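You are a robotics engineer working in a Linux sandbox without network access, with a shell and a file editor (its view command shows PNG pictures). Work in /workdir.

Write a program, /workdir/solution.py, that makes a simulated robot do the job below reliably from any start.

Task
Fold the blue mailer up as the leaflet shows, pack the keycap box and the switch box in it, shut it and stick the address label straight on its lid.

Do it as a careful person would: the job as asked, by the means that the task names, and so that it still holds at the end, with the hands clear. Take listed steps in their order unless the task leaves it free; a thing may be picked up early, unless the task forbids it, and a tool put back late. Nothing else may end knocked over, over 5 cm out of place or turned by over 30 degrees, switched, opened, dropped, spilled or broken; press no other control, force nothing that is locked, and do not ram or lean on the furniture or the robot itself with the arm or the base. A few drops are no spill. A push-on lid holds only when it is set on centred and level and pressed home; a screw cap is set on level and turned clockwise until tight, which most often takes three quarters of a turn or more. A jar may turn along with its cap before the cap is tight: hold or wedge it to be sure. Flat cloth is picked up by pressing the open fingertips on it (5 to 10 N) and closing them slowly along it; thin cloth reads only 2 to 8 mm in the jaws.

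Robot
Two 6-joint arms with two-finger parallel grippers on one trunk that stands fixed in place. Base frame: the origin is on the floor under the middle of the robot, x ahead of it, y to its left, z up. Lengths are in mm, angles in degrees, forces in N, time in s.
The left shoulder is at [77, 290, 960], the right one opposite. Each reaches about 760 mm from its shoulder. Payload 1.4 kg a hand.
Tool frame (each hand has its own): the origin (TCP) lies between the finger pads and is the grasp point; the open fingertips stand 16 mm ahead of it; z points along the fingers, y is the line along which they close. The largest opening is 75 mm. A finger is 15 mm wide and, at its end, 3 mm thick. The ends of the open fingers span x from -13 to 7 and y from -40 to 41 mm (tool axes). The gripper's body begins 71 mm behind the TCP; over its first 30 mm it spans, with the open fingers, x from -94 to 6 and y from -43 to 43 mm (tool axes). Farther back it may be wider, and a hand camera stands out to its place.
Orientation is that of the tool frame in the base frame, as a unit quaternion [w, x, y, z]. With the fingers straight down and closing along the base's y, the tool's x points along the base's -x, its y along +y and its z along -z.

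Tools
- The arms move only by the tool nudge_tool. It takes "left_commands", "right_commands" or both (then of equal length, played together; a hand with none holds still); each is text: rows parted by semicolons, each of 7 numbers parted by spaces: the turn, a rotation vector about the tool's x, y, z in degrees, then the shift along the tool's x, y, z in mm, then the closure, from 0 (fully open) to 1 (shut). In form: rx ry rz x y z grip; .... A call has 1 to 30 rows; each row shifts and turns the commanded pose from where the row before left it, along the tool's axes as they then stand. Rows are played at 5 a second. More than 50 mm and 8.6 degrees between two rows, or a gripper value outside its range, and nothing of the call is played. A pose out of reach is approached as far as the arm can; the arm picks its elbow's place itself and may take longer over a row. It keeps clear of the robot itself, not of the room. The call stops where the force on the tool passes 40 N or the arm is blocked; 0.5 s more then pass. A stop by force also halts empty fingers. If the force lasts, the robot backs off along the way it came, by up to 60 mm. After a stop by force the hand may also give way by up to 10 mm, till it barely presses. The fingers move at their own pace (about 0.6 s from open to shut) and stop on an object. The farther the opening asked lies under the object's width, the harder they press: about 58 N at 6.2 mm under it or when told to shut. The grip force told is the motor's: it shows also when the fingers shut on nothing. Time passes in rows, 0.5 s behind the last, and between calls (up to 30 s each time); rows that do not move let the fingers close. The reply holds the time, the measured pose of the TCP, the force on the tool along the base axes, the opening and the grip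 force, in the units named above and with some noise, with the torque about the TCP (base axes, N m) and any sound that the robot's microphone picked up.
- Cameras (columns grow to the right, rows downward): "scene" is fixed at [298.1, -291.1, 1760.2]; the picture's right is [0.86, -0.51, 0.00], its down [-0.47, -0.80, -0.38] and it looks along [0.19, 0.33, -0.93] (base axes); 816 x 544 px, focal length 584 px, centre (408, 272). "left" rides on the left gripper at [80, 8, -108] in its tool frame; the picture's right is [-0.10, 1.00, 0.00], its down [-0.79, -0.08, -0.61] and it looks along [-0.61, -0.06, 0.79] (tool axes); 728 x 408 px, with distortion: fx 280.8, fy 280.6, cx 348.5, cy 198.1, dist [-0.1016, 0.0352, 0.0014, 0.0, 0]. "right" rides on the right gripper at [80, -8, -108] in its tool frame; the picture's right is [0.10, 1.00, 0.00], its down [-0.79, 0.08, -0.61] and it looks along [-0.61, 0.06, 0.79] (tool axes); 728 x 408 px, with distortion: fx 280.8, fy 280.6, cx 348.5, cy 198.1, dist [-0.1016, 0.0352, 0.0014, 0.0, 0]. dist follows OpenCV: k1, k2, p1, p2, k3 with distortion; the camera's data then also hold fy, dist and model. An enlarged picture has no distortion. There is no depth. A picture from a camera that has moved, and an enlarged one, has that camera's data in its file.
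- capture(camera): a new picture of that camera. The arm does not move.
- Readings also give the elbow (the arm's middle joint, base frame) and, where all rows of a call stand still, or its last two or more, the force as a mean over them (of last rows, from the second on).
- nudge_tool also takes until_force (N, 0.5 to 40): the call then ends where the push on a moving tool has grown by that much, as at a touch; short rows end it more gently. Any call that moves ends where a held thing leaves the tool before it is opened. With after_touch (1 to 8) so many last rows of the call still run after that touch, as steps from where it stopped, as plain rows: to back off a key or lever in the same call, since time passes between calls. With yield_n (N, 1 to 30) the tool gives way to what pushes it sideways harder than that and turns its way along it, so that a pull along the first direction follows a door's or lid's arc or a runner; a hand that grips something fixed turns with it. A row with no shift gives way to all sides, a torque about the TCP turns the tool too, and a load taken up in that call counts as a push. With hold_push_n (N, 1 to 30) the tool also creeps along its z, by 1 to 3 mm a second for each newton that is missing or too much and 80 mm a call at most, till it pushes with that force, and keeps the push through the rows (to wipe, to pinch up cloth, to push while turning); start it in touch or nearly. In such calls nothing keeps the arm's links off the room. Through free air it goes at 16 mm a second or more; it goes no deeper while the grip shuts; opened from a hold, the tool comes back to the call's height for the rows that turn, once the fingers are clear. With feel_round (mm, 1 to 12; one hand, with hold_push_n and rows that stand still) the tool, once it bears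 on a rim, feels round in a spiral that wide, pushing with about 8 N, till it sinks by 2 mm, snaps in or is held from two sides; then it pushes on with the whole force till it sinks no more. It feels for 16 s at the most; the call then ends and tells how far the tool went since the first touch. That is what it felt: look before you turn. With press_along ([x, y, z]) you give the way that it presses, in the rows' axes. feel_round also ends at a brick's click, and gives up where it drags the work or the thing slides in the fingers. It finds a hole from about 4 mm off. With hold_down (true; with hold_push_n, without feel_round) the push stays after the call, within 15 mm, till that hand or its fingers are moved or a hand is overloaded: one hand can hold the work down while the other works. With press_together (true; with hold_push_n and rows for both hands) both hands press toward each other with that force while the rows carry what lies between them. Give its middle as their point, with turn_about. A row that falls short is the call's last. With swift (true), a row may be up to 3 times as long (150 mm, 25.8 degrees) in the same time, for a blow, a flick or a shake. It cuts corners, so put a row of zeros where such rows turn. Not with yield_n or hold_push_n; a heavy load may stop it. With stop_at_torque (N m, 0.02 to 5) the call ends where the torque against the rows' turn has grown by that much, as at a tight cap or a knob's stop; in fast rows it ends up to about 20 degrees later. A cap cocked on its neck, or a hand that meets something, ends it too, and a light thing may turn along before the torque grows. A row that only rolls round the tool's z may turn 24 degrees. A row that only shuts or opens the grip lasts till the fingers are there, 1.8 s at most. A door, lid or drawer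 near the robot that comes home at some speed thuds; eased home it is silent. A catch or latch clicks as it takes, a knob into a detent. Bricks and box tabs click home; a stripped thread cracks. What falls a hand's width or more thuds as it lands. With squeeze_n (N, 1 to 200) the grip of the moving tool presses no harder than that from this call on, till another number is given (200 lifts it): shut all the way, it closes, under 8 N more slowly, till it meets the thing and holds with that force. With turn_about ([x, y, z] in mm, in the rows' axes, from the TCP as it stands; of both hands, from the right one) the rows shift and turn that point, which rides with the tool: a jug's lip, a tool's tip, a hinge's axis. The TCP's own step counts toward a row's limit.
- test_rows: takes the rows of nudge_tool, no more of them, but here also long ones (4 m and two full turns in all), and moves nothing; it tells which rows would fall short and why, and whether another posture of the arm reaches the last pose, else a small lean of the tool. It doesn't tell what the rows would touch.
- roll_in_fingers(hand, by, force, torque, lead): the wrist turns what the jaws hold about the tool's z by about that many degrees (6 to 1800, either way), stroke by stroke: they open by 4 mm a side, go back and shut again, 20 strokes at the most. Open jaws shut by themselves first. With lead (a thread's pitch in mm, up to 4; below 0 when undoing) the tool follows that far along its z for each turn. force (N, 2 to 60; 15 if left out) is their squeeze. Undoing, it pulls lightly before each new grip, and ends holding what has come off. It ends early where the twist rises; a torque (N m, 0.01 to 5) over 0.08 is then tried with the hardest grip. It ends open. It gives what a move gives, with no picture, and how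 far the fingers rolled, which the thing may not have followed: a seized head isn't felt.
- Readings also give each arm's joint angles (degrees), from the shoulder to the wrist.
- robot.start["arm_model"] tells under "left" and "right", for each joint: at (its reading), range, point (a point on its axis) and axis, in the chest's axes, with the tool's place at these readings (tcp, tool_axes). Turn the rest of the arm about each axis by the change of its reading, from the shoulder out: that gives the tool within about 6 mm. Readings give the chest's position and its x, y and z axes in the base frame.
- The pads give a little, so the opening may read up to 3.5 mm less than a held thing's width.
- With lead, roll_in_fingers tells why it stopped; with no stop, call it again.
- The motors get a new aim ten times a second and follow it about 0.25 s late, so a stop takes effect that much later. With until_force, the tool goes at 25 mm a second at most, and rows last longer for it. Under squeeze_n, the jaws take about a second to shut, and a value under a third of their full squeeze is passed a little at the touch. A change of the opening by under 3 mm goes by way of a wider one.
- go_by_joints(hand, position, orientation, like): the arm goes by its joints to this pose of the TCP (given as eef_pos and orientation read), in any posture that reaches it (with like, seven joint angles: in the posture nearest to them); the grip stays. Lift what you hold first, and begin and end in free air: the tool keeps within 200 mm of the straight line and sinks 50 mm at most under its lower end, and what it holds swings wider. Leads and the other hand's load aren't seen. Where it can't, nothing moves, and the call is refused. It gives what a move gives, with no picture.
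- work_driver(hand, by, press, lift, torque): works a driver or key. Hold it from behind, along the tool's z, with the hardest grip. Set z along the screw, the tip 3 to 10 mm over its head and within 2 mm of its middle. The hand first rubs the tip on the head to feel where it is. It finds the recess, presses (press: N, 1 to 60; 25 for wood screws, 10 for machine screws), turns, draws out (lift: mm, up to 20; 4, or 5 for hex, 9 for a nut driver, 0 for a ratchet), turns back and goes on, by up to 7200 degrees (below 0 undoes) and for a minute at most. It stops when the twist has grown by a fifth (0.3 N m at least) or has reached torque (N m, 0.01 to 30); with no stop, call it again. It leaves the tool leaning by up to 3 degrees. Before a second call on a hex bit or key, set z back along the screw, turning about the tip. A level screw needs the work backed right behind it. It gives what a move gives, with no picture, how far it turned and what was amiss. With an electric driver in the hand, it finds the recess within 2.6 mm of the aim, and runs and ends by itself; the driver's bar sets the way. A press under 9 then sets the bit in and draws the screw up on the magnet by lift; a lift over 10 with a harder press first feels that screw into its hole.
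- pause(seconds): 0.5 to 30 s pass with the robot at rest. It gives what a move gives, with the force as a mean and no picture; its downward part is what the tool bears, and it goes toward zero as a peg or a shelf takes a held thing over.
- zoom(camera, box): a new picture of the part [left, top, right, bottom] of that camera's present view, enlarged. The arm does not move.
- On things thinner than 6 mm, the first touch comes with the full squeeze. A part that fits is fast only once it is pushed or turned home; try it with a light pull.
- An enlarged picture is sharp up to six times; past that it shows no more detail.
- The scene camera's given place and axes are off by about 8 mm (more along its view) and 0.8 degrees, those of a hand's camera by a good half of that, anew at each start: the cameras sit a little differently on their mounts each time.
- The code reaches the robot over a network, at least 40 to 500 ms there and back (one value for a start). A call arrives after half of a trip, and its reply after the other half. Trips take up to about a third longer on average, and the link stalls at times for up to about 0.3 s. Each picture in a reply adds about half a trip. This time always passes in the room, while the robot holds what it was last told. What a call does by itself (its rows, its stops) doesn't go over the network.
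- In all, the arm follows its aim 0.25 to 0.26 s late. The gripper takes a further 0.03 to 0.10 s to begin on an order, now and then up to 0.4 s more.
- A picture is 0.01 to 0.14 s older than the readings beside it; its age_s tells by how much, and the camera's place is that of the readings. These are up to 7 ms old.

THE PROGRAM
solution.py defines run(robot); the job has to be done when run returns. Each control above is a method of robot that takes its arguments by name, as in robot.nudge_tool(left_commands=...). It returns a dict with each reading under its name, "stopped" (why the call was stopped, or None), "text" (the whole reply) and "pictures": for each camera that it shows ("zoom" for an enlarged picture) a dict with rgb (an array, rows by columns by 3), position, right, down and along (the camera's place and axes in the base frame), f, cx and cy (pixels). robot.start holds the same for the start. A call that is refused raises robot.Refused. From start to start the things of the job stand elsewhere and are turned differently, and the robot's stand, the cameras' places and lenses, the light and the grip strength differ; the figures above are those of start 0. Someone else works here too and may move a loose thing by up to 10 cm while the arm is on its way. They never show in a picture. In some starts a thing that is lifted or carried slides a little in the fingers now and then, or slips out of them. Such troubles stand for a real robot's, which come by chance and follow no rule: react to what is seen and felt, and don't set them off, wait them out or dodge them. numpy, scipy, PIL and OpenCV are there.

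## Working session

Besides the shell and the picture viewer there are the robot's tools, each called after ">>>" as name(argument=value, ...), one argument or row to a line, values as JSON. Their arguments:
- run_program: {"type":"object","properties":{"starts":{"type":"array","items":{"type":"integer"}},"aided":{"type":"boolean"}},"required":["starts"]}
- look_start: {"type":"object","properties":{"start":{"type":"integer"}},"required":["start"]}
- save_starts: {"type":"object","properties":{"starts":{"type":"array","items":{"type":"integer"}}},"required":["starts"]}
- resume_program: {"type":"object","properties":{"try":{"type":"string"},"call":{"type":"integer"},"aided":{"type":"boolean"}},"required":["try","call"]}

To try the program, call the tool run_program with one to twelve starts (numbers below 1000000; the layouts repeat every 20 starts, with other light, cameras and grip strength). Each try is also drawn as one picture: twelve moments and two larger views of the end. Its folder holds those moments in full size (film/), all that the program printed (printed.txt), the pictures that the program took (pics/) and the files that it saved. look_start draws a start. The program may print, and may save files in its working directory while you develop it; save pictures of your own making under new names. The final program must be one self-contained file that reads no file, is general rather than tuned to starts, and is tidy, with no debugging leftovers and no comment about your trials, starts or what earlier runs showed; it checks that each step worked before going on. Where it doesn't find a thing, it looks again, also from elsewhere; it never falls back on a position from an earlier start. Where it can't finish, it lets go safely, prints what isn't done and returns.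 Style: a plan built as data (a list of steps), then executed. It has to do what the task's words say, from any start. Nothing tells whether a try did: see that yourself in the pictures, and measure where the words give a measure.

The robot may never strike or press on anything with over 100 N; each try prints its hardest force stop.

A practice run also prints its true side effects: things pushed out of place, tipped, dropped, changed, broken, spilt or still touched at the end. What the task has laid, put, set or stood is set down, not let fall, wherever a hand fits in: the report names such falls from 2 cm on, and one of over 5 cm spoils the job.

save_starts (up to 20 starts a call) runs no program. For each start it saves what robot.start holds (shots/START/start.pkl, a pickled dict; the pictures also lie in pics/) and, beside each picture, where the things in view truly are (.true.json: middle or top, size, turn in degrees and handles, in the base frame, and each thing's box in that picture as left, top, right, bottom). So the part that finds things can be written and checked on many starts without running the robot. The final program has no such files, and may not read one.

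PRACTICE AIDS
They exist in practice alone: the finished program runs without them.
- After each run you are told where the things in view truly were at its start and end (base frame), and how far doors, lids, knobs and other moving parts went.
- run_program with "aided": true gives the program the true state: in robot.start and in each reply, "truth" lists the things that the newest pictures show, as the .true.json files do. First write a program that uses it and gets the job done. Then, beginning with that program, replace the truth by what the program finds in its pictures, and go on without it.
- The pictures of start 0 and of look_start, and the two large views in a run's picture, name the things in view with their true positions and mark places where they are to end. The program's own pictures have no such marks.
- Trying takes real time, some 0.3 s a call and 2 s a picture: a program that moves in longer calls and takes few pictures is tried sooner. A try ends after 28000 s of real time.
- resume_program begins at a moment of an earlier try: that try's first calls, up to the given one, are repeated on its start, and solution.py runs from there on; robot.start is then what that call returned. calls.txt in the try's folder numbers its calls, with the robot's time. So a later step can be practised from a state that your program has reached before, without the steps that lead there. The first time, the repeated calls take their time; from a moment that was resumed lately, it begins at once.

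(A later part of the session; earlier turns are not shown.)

View /workdir/tmp/m0.png

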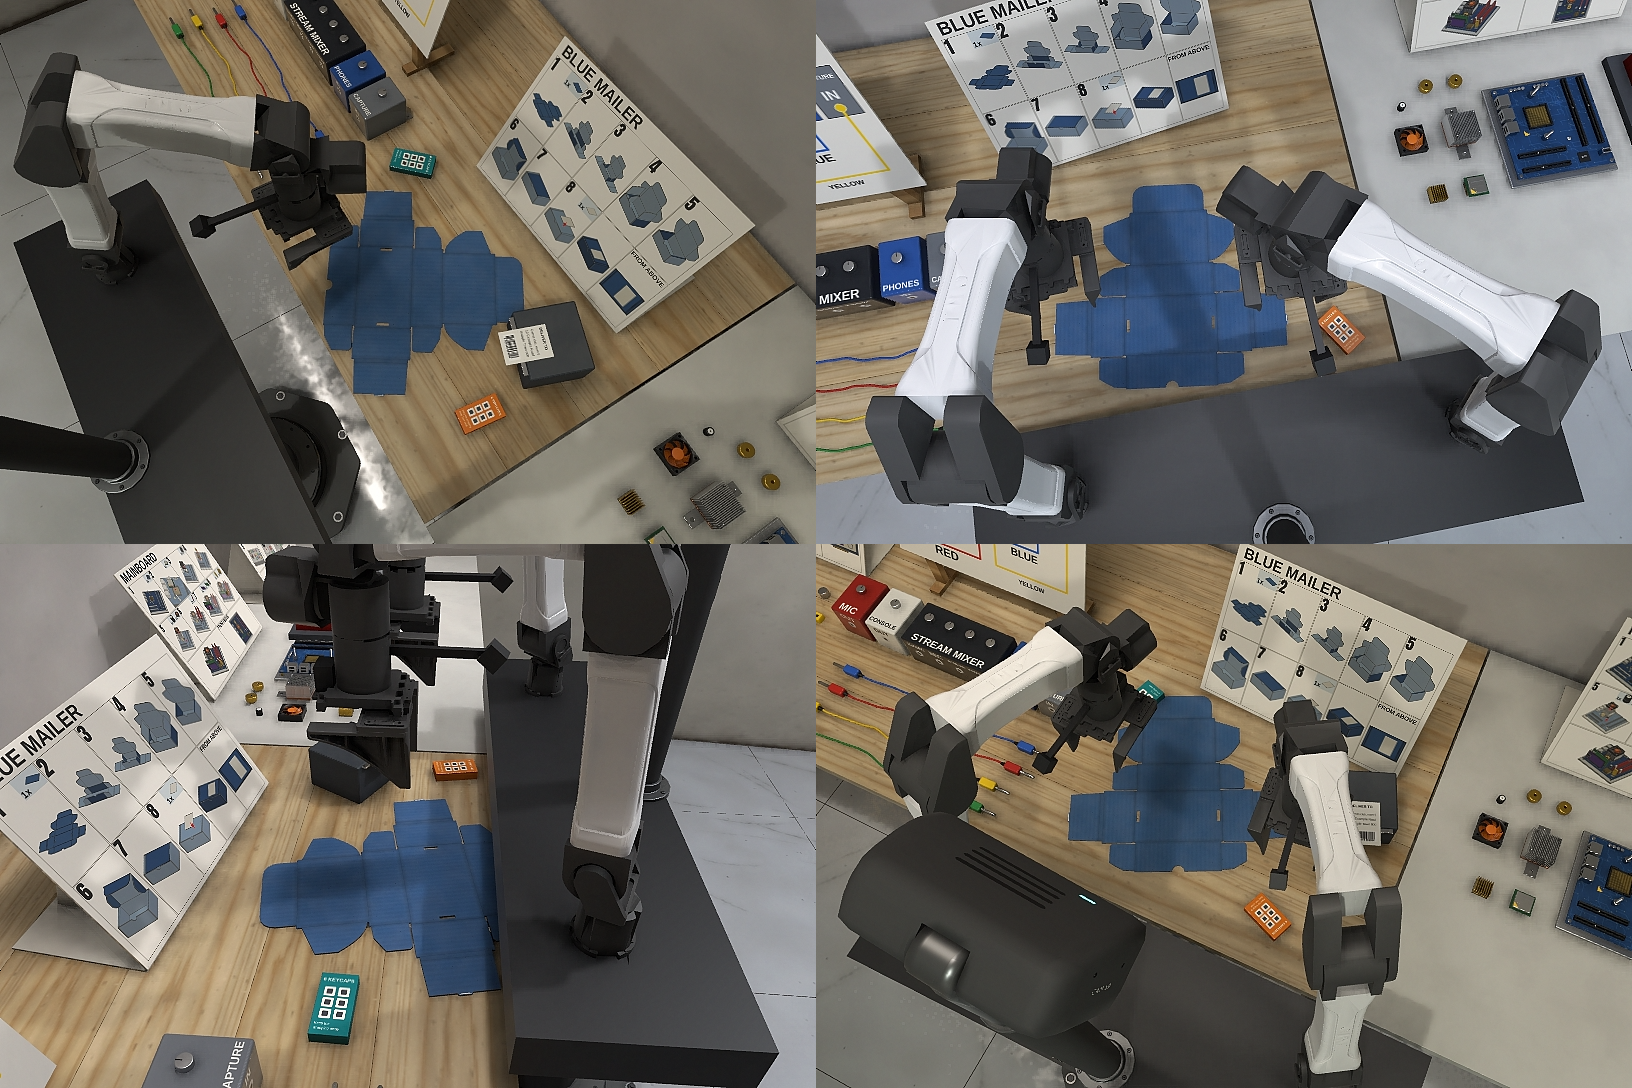

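View /workdir/tmp/m1.png

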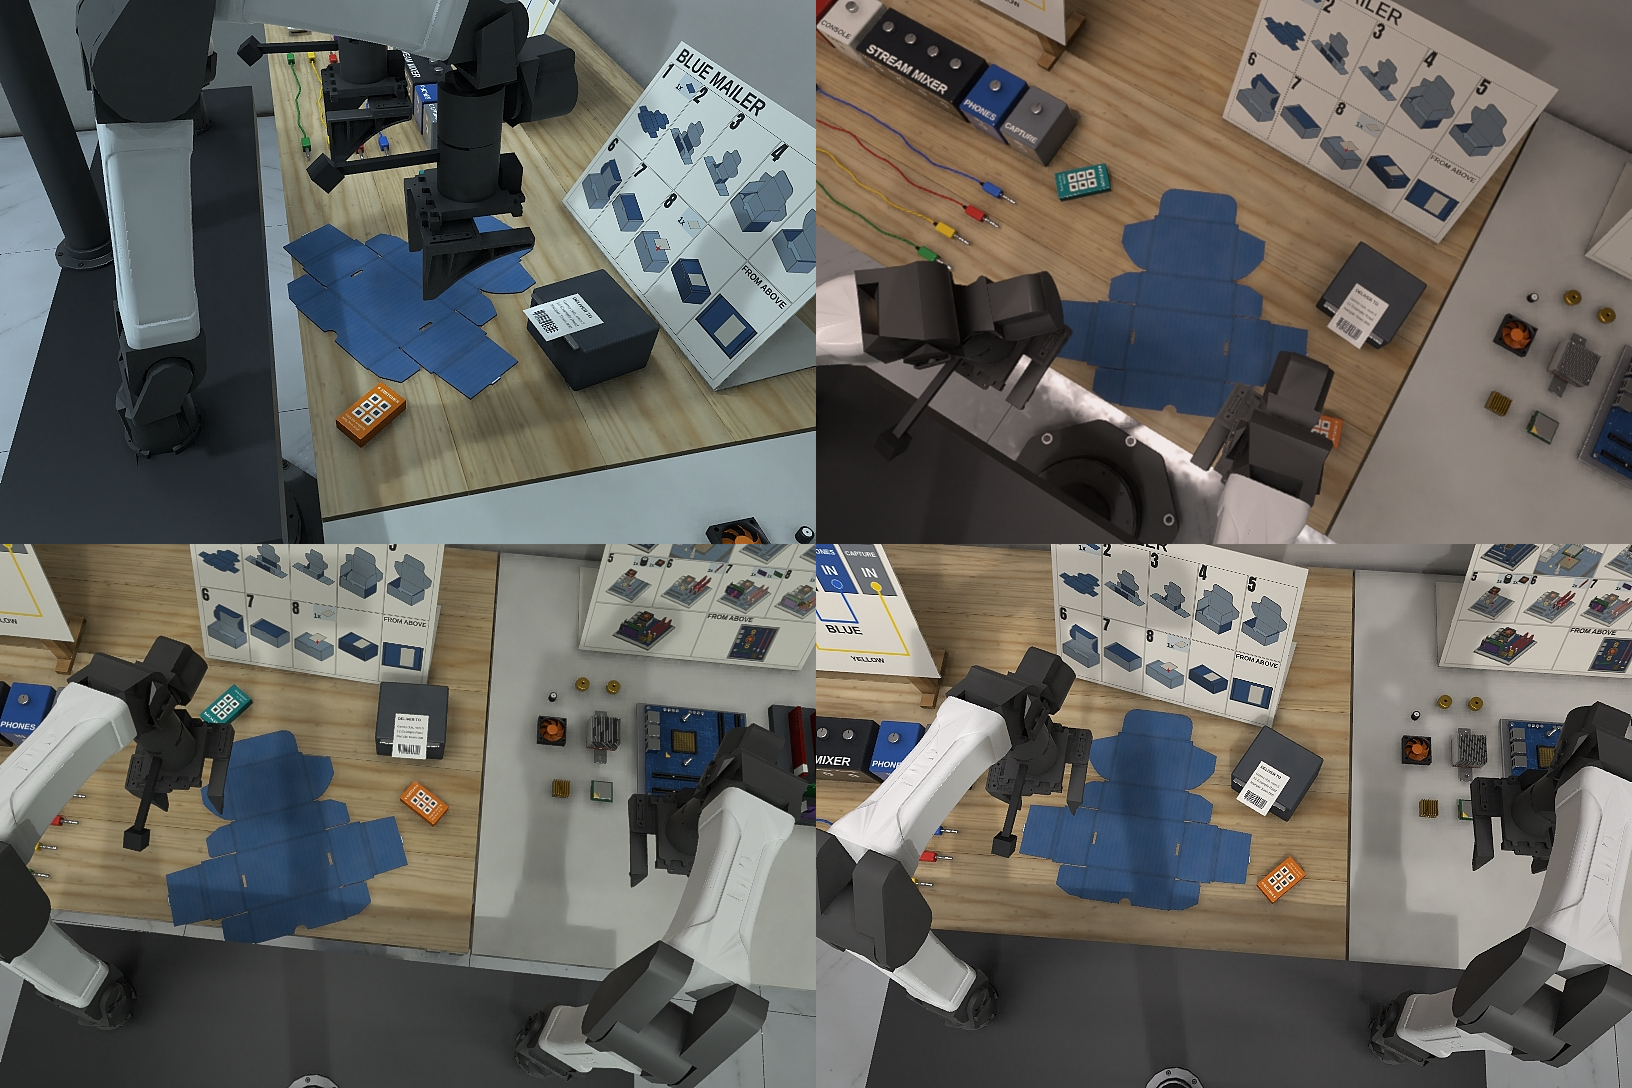

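View /workdir/tmp/m2.png

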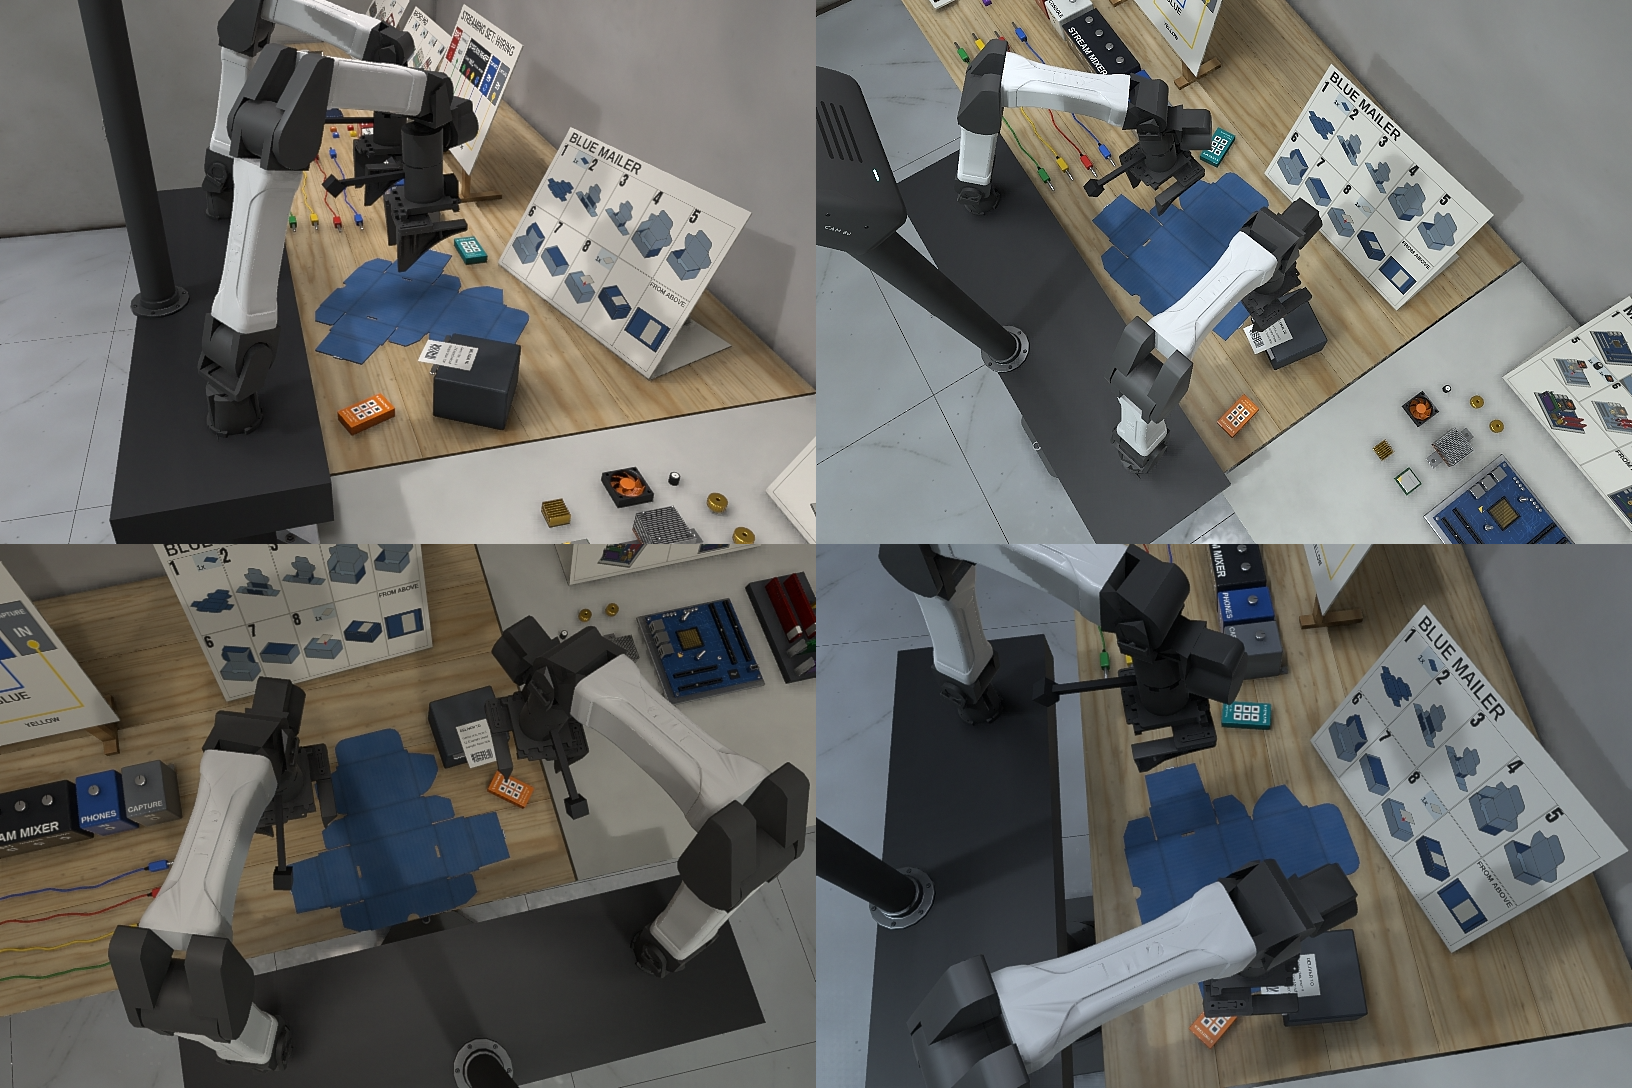

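View /workdir/tmp/m3.png

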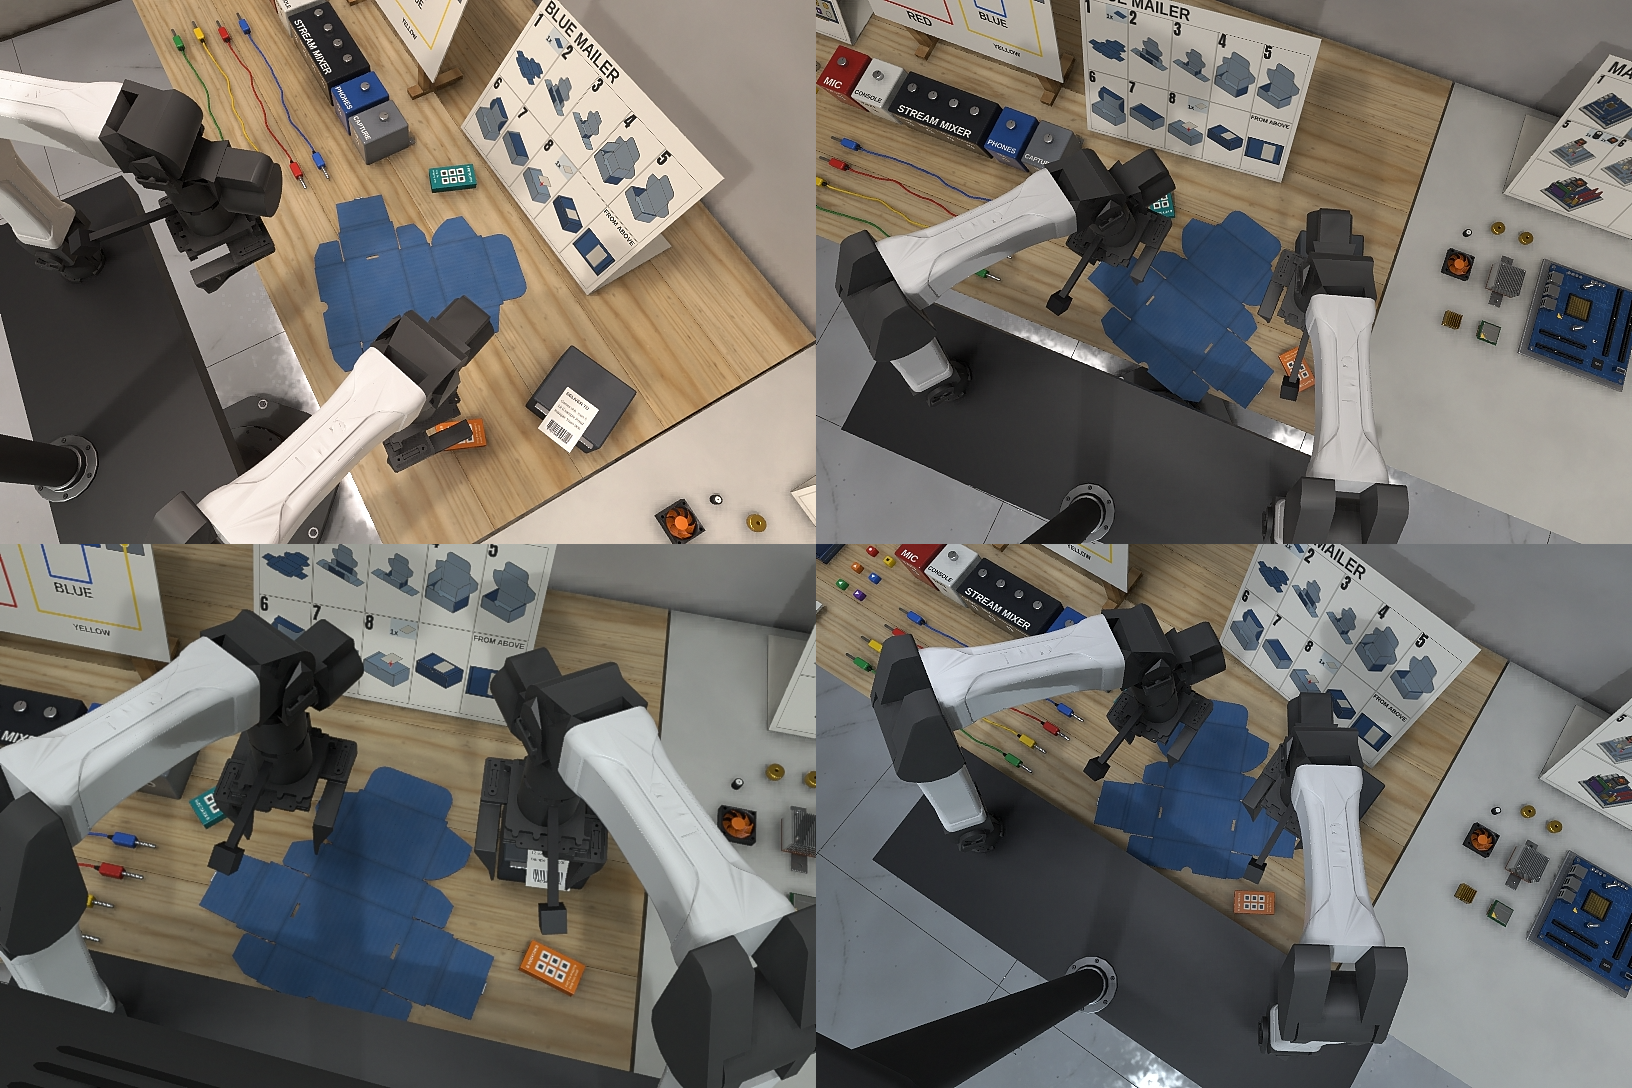

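View /workdir/tmp/m4.png

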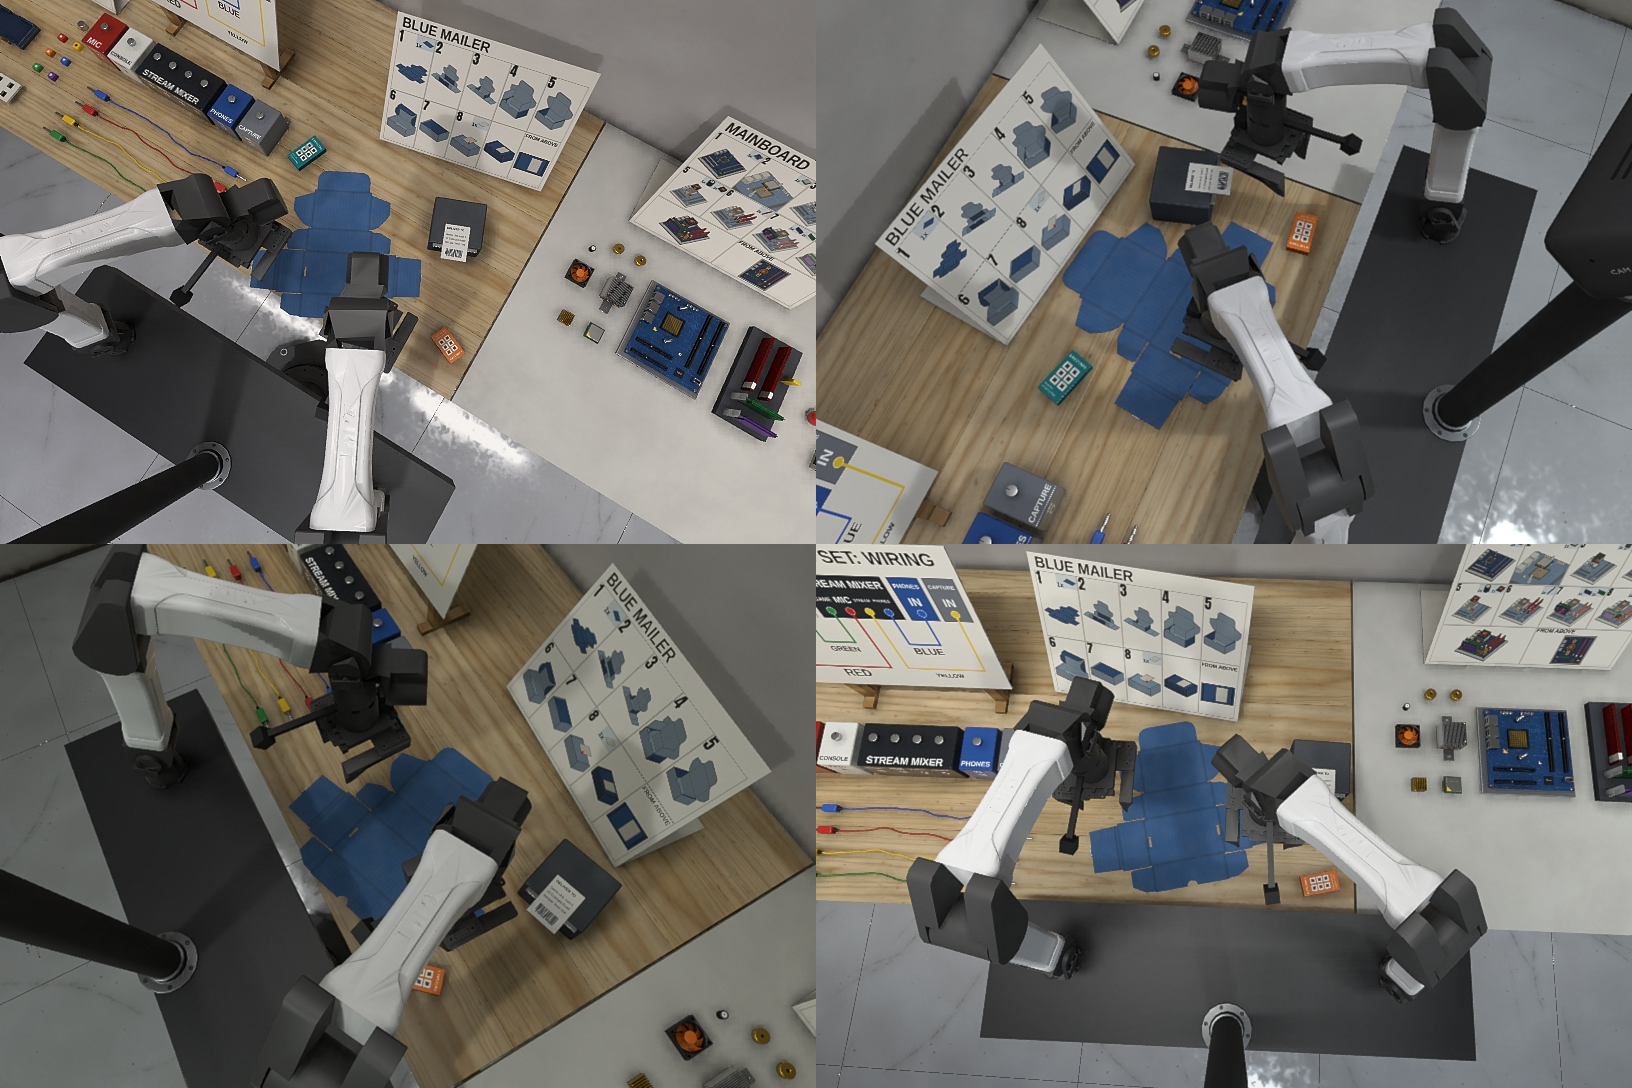

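```bash
cd /workdir; python3 -c "
import json,pickle
names=set()
for s in range(20):
    T={}
    for c in ['scene','left','right']:
        for t in json.load(open(f'shots/{s}/pics/000_{c}.true.json'))['things']: T[t['name']]=t
    names|=set(T)
    d=pickle.load(open(f'shots/{s}/start.pkl','rb'))
    print(s,' | '.join(f\"{n[:6]} {[int(v) for v in T[n]['centre']]} {[int(v) for v in T[n]['size']]} {T[n]['yaw']:.0f}\" for n in ['blue mailer','keycap box','switch box','address label'] if n in T))
    print('    cam',d['pictures']['scene']['position'],d['pictures']['scene']['f'],d['pictures']['scene']['rgb'].shape, 'dist' in d['pictures']['scene'],d['chest position'],d['chest axes'][0], d['pictures']['left']['f'],d['pictures']['left']['rgb'].shape)
print(names)
"
```

```text
0 blue m [442, 79, 741] [160, 101, 3] -122 | keycap [621, 276, 748] [46, 86, 17] -135 | switch [464, -206, 748] [42, 76, 17] -98 | addres [580, -156, 815] [56, 80, 0] -110
    cam [ 298.1 -291.1 1760.2] 583.6 (544, 816, 3) False [0.1, 0.0, 960.1] [1.0, 0.0004, 0.0] 280.8 (408, 728, 3)
1 blue m [301, 117, 741] [160, 101, 3] -98 | keycap [474, 331, 748] [46, 86, 17] 14 | switch [236, -167, 748] [42, 76, 17] -58 | addres [356, -173, 815] [56, 80, 0] -61
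    cam [ 129.9   47.1 1788.9] 601.0 (544, 816, 3) False [-0.1, -0.1, 960.1] [1.0, 0.0004, 0.0] 280.8 (408, 728, 3)
2 blue m [239, 103, 741] [160, 101, 3] -79 | keycap [356, 335, 748] [46, 86, 17] 178 | switch [217, -183, 748] [42, 76, 17] 100 | addres [354, -130, 815] [56, 80, 0] -121
    cam [ 250.7  777.9 1386. ] 634.0 (544, 816, 3) False [0.0, 0.0, 960.0] [1.0, 0.0, 0.0] 280.8 (408, 728, 3)
3 blue m [391, 103, 742] [160, 101, 3] -64 | keycap [572, 274, 751] [46, 86, 17] 71 | switch [284, -122, 748] [42, 76, 17] 158 | addres [489, -210, 815] [56, 80, 0] -68
    cam [ -63.2 -190.6 1994. ] 747.3 (544, 816, 3) False [0.0, -0.0, 960.0] [1.0, 0.0004, 0.0] 280.8 (408, 728, 3)
4 blue m [325, -43, 741] [160, 101, 3] -59 | keycap [476, 233, 748] [46, 86, 17] -90 | switch [267, -240, 748] [42, 76, 17] -54 | addres [514, -192, 815] [56, 80, 0] -79
    cam [ 205.5 -716.1 1393.7] 666.6 (544, 816, 3) False [-0.1, 0.1, 959.9] [1.0, 0.0, 0.0] 280.8 (408, 728, 3)
5 blue m [430, -76, 741] [160, 101, 3] -67 | keycap [578, 202, 748] [46, 86, 17] -137 | switch [422, -321, 748] [42, 76, 17] -163 | addres [590, -292, 815] [56, 80, 0] -96
    cam [ 340.2 -225.3 1738.9] 636.8 (544, 816, 3) False [0.2, 0.0, 960.0] [1.0, 0.0, 0.0] 280.8 (408, 728, 3)
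6 blue m [301, 111, 741] [160, 101, 3] -69 | keycap [584, 268, 748] [46, 86, 17] 54 | switch [441, -108, 748] [42, 76, 17] -34 | addres [535, -73, 815] [56, 80, 0] -88
    cam [  87.2  -98.2 1785.2] 632.8 (544, 816, 3) False [0.0, -0.1, 959.9] [1.0, 0.0004, 0.0] 280.8 (408, 728, 3)
7 blue m [344, 116, 741] [160, 101, 3] -94 | keycap [550, 369, 748] [46, 86, 17] 58 | switch [297, -141, 748] [42, 76, 17] 44 | addres [437, -98, 815] [56, 80, 0] -118
    cam [  90.8  -64.5 1783. ] 619.0 (544, 816, 3) False [0.1, 0.1, 960.0] [1.0, 0.0004, 0.0] 280.8 (408, 728, 3)
8 blue m [345, 106, 741] [160, 101, 3] -128 | keycap [542, 237, 748] [46, 86, 17] 1 | switch [243, -206, 748] [42, 76, 17] -69 | addres [375, -178, 815] [56, 80, 0] -120
    cam [  108.5 -1054.1  1510.7] 747.3 (544, 816, 3) False [0.0, 0.0, 960.0] [1.0, 0.0004, 0.0] 280.8 (408, 728, 3)
9 blue m [317, 11, 741] [160, 101, 3] -77 | keycap [559, 189, 748] [46, 86, 17] 117 | switch [251, -333, 748] [42, 76, 17] 101 | addres [383, -243, 815] [56, 80, 0] -101
    cam [ 109.4 -468.1 2060.4] 659.6 (544, 816, 3) False [-0.2, -0.0, 960.1] [1.0, 0.0, 0.0] 280.8 (408, 728, 3)
10 blue m [302, 50, 741] [160, 101, 3] -88 | keycap [575, 260, 748] [46, 86, 17] -105 | switch [386, -183, 748] [42, 76, 17] -41 | addres [466, -133, 815] [56, 80, 0] -86
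    cam [ 156.3   72.3 1724.3] 545.1 (544, 816, 3) False [-0.1, 0.1, 960.0] [1.0, 0.0, 0.0] 280.8 (408, 728, 3)
11 blue m [367, 11, 741] [160, 101, 3] -82 | keycap [489, 293, 748] [46, 86, 17] -103 | switch [364, -211, 750] [42, 76, 17] 130 | addres [470, -178, 815] [56, 80, 0] -93
    cam [ 363.4 -320.5 1720.7] 624.1 (544, 816, 3) False [0.2, 0.1, 959.9] [1.0, 0.0, 0.0] 280.8 (408, 728, 3)
12 blue m [474, 69, 741] [160, 101, 3] -104 | keycap [702, 215, 748] [46, 86, 17] -111 | switch [477, -209, 748] [42, 76, 17] 69 | addres [623, -270, 815] [56, 80, 0] -67
    cam [ 349.2 -287.2 1702.9] 578.7 (544, 816, 3) False [-0.1, -0.1, 960.0] [1.0, 0.0, 0.0] 280.8 (408, 728, 3)
13 blue m [295, -7, 741] [160, 101, 3] -107 | keycap [516, 125, 748] [46, 86, 17] 123 | switch [297, -249, 748] [42, 76, 17] 137 | addres [456, -246, 815] [56, 80, 0] -74
    cam [ 221.2 -131.8 1749.8] 529.8 (544, 816, 3) False [0.0, 0.1, 960.1] [1.0, 0.0, 0.0] 280.8 (408, 728, 3)
14 blue m [282, 89, 741] [160, 101, 3] -100 | keycap [431, 308, 748] [46, 86, 17] 47 | switch [290, -191, 748] [42, 76, 17] -15 | addres [412, -159, 815] [56, 80, 0] -85
    cam [  27.   -43.8 1692.2] 734.2 (544, 816, 3) False [-0.1, 0.1, 960.1] [1.0, 0.0, 0.0] 280.8 (408, 728, 3)
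15 blue m [294, 21, 741] [160, 101, 3] -68 | keycap [425, 252, 748] [46, 86, 17] 174 | switch [215, -161, 748] [42, 76, 17] 30 | addres [431, -185, 815] [56, 80, 0] -96
    cam [ 146.7 -123.3 1702.7] 489.6 (544, 816, 3) False [-0.1, 0.1, 959.9] [1.0, 0.0004, 0.0] 280.8 (408, 728, 3)
16 blue m [410, 19, 741] [160, 101, 3] -62 | keycap [628, 242, 748] [46, 86, 17] -110 | switch [400, -291, 748] [42, 76, 17] 157 | addres [600, -189, 815] [56, 80, 0] -68
    cam [ 321.2 -216.9 1786.9] 452.4 (544, 816, 3) False [0.1, -0.0, 960.0] [1.0, 0.0004, 0.0] 280.8 (408, 728, 3)
17 blue m [391, -27, 741] [160, 101, 3] -98 | keycap [557, 157, 748] [46, 86, 17] 163 | switch [278, -253, 748] [42, 76, 17] 6 | addres [465, -260, 815] [56, 80, 0] -75
    cam [ 172.2  360.  1995.6] 747.3 (544, 816, 3) False [-0.1, 0.2, 959.9] [1.0, 0.0, 0.0] 280.8 (408, 728, 3)
18 blue m [321, 25, 741] [160, 101, 3] -71 | keycap [460, 270, 748] [46, 86, 17] -4 | switch [276, -189, 748] [42, 76, 17] -133 | addres [519, -200, 815] [56, 80, 0] -73
    cam [ 222.  -272.3 1689.6] 561.5 (544, 816, 3) False [0.2, -0.1, 959.9] [1.0, 0.0, 0.0] 280.8 (408, 728, 3)
19 blue m [313, 106, 741] [160, 101, 3] -77 | keycap [495, 354, 748] [46, 86, 17] -173 | switch [224, -182, 748] [42, 76, 17] 13 | addres [410, -171, 815] [56, 80, 0] -92
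    cam [ 1.3950e+02 -6.0000e-01  1.7804e+03] 491.4 (544, 816, 3) False [0.1, 0.0, 960.0] [1.0, 0.0004, 0.0] 280.8 (408, 728, 3)
{'blue mailer front wall', 'blue mailer left back ear', 'blue mailer left front ear', 'blue mailer right front ear', 'blue mailer', 'blue mailer left outer wall', 'blue mailer right back ear', 'blue mailer right outer wall', 'blue mailer left wall top', 'blue mailer tuck flap', 'processor', 'blue mailer right wall top', 'blue mailer inside', 'label feeder', 'blue mailer back wall', 'blue mailer right lid wing', 'switch box', 'address label', 'chip heat sink', 'blue mailer left lid wing', 'blue mailer left inner wall', 'blue mailer lid', 'keycap box', 'blue mailer right inner wall'}
```

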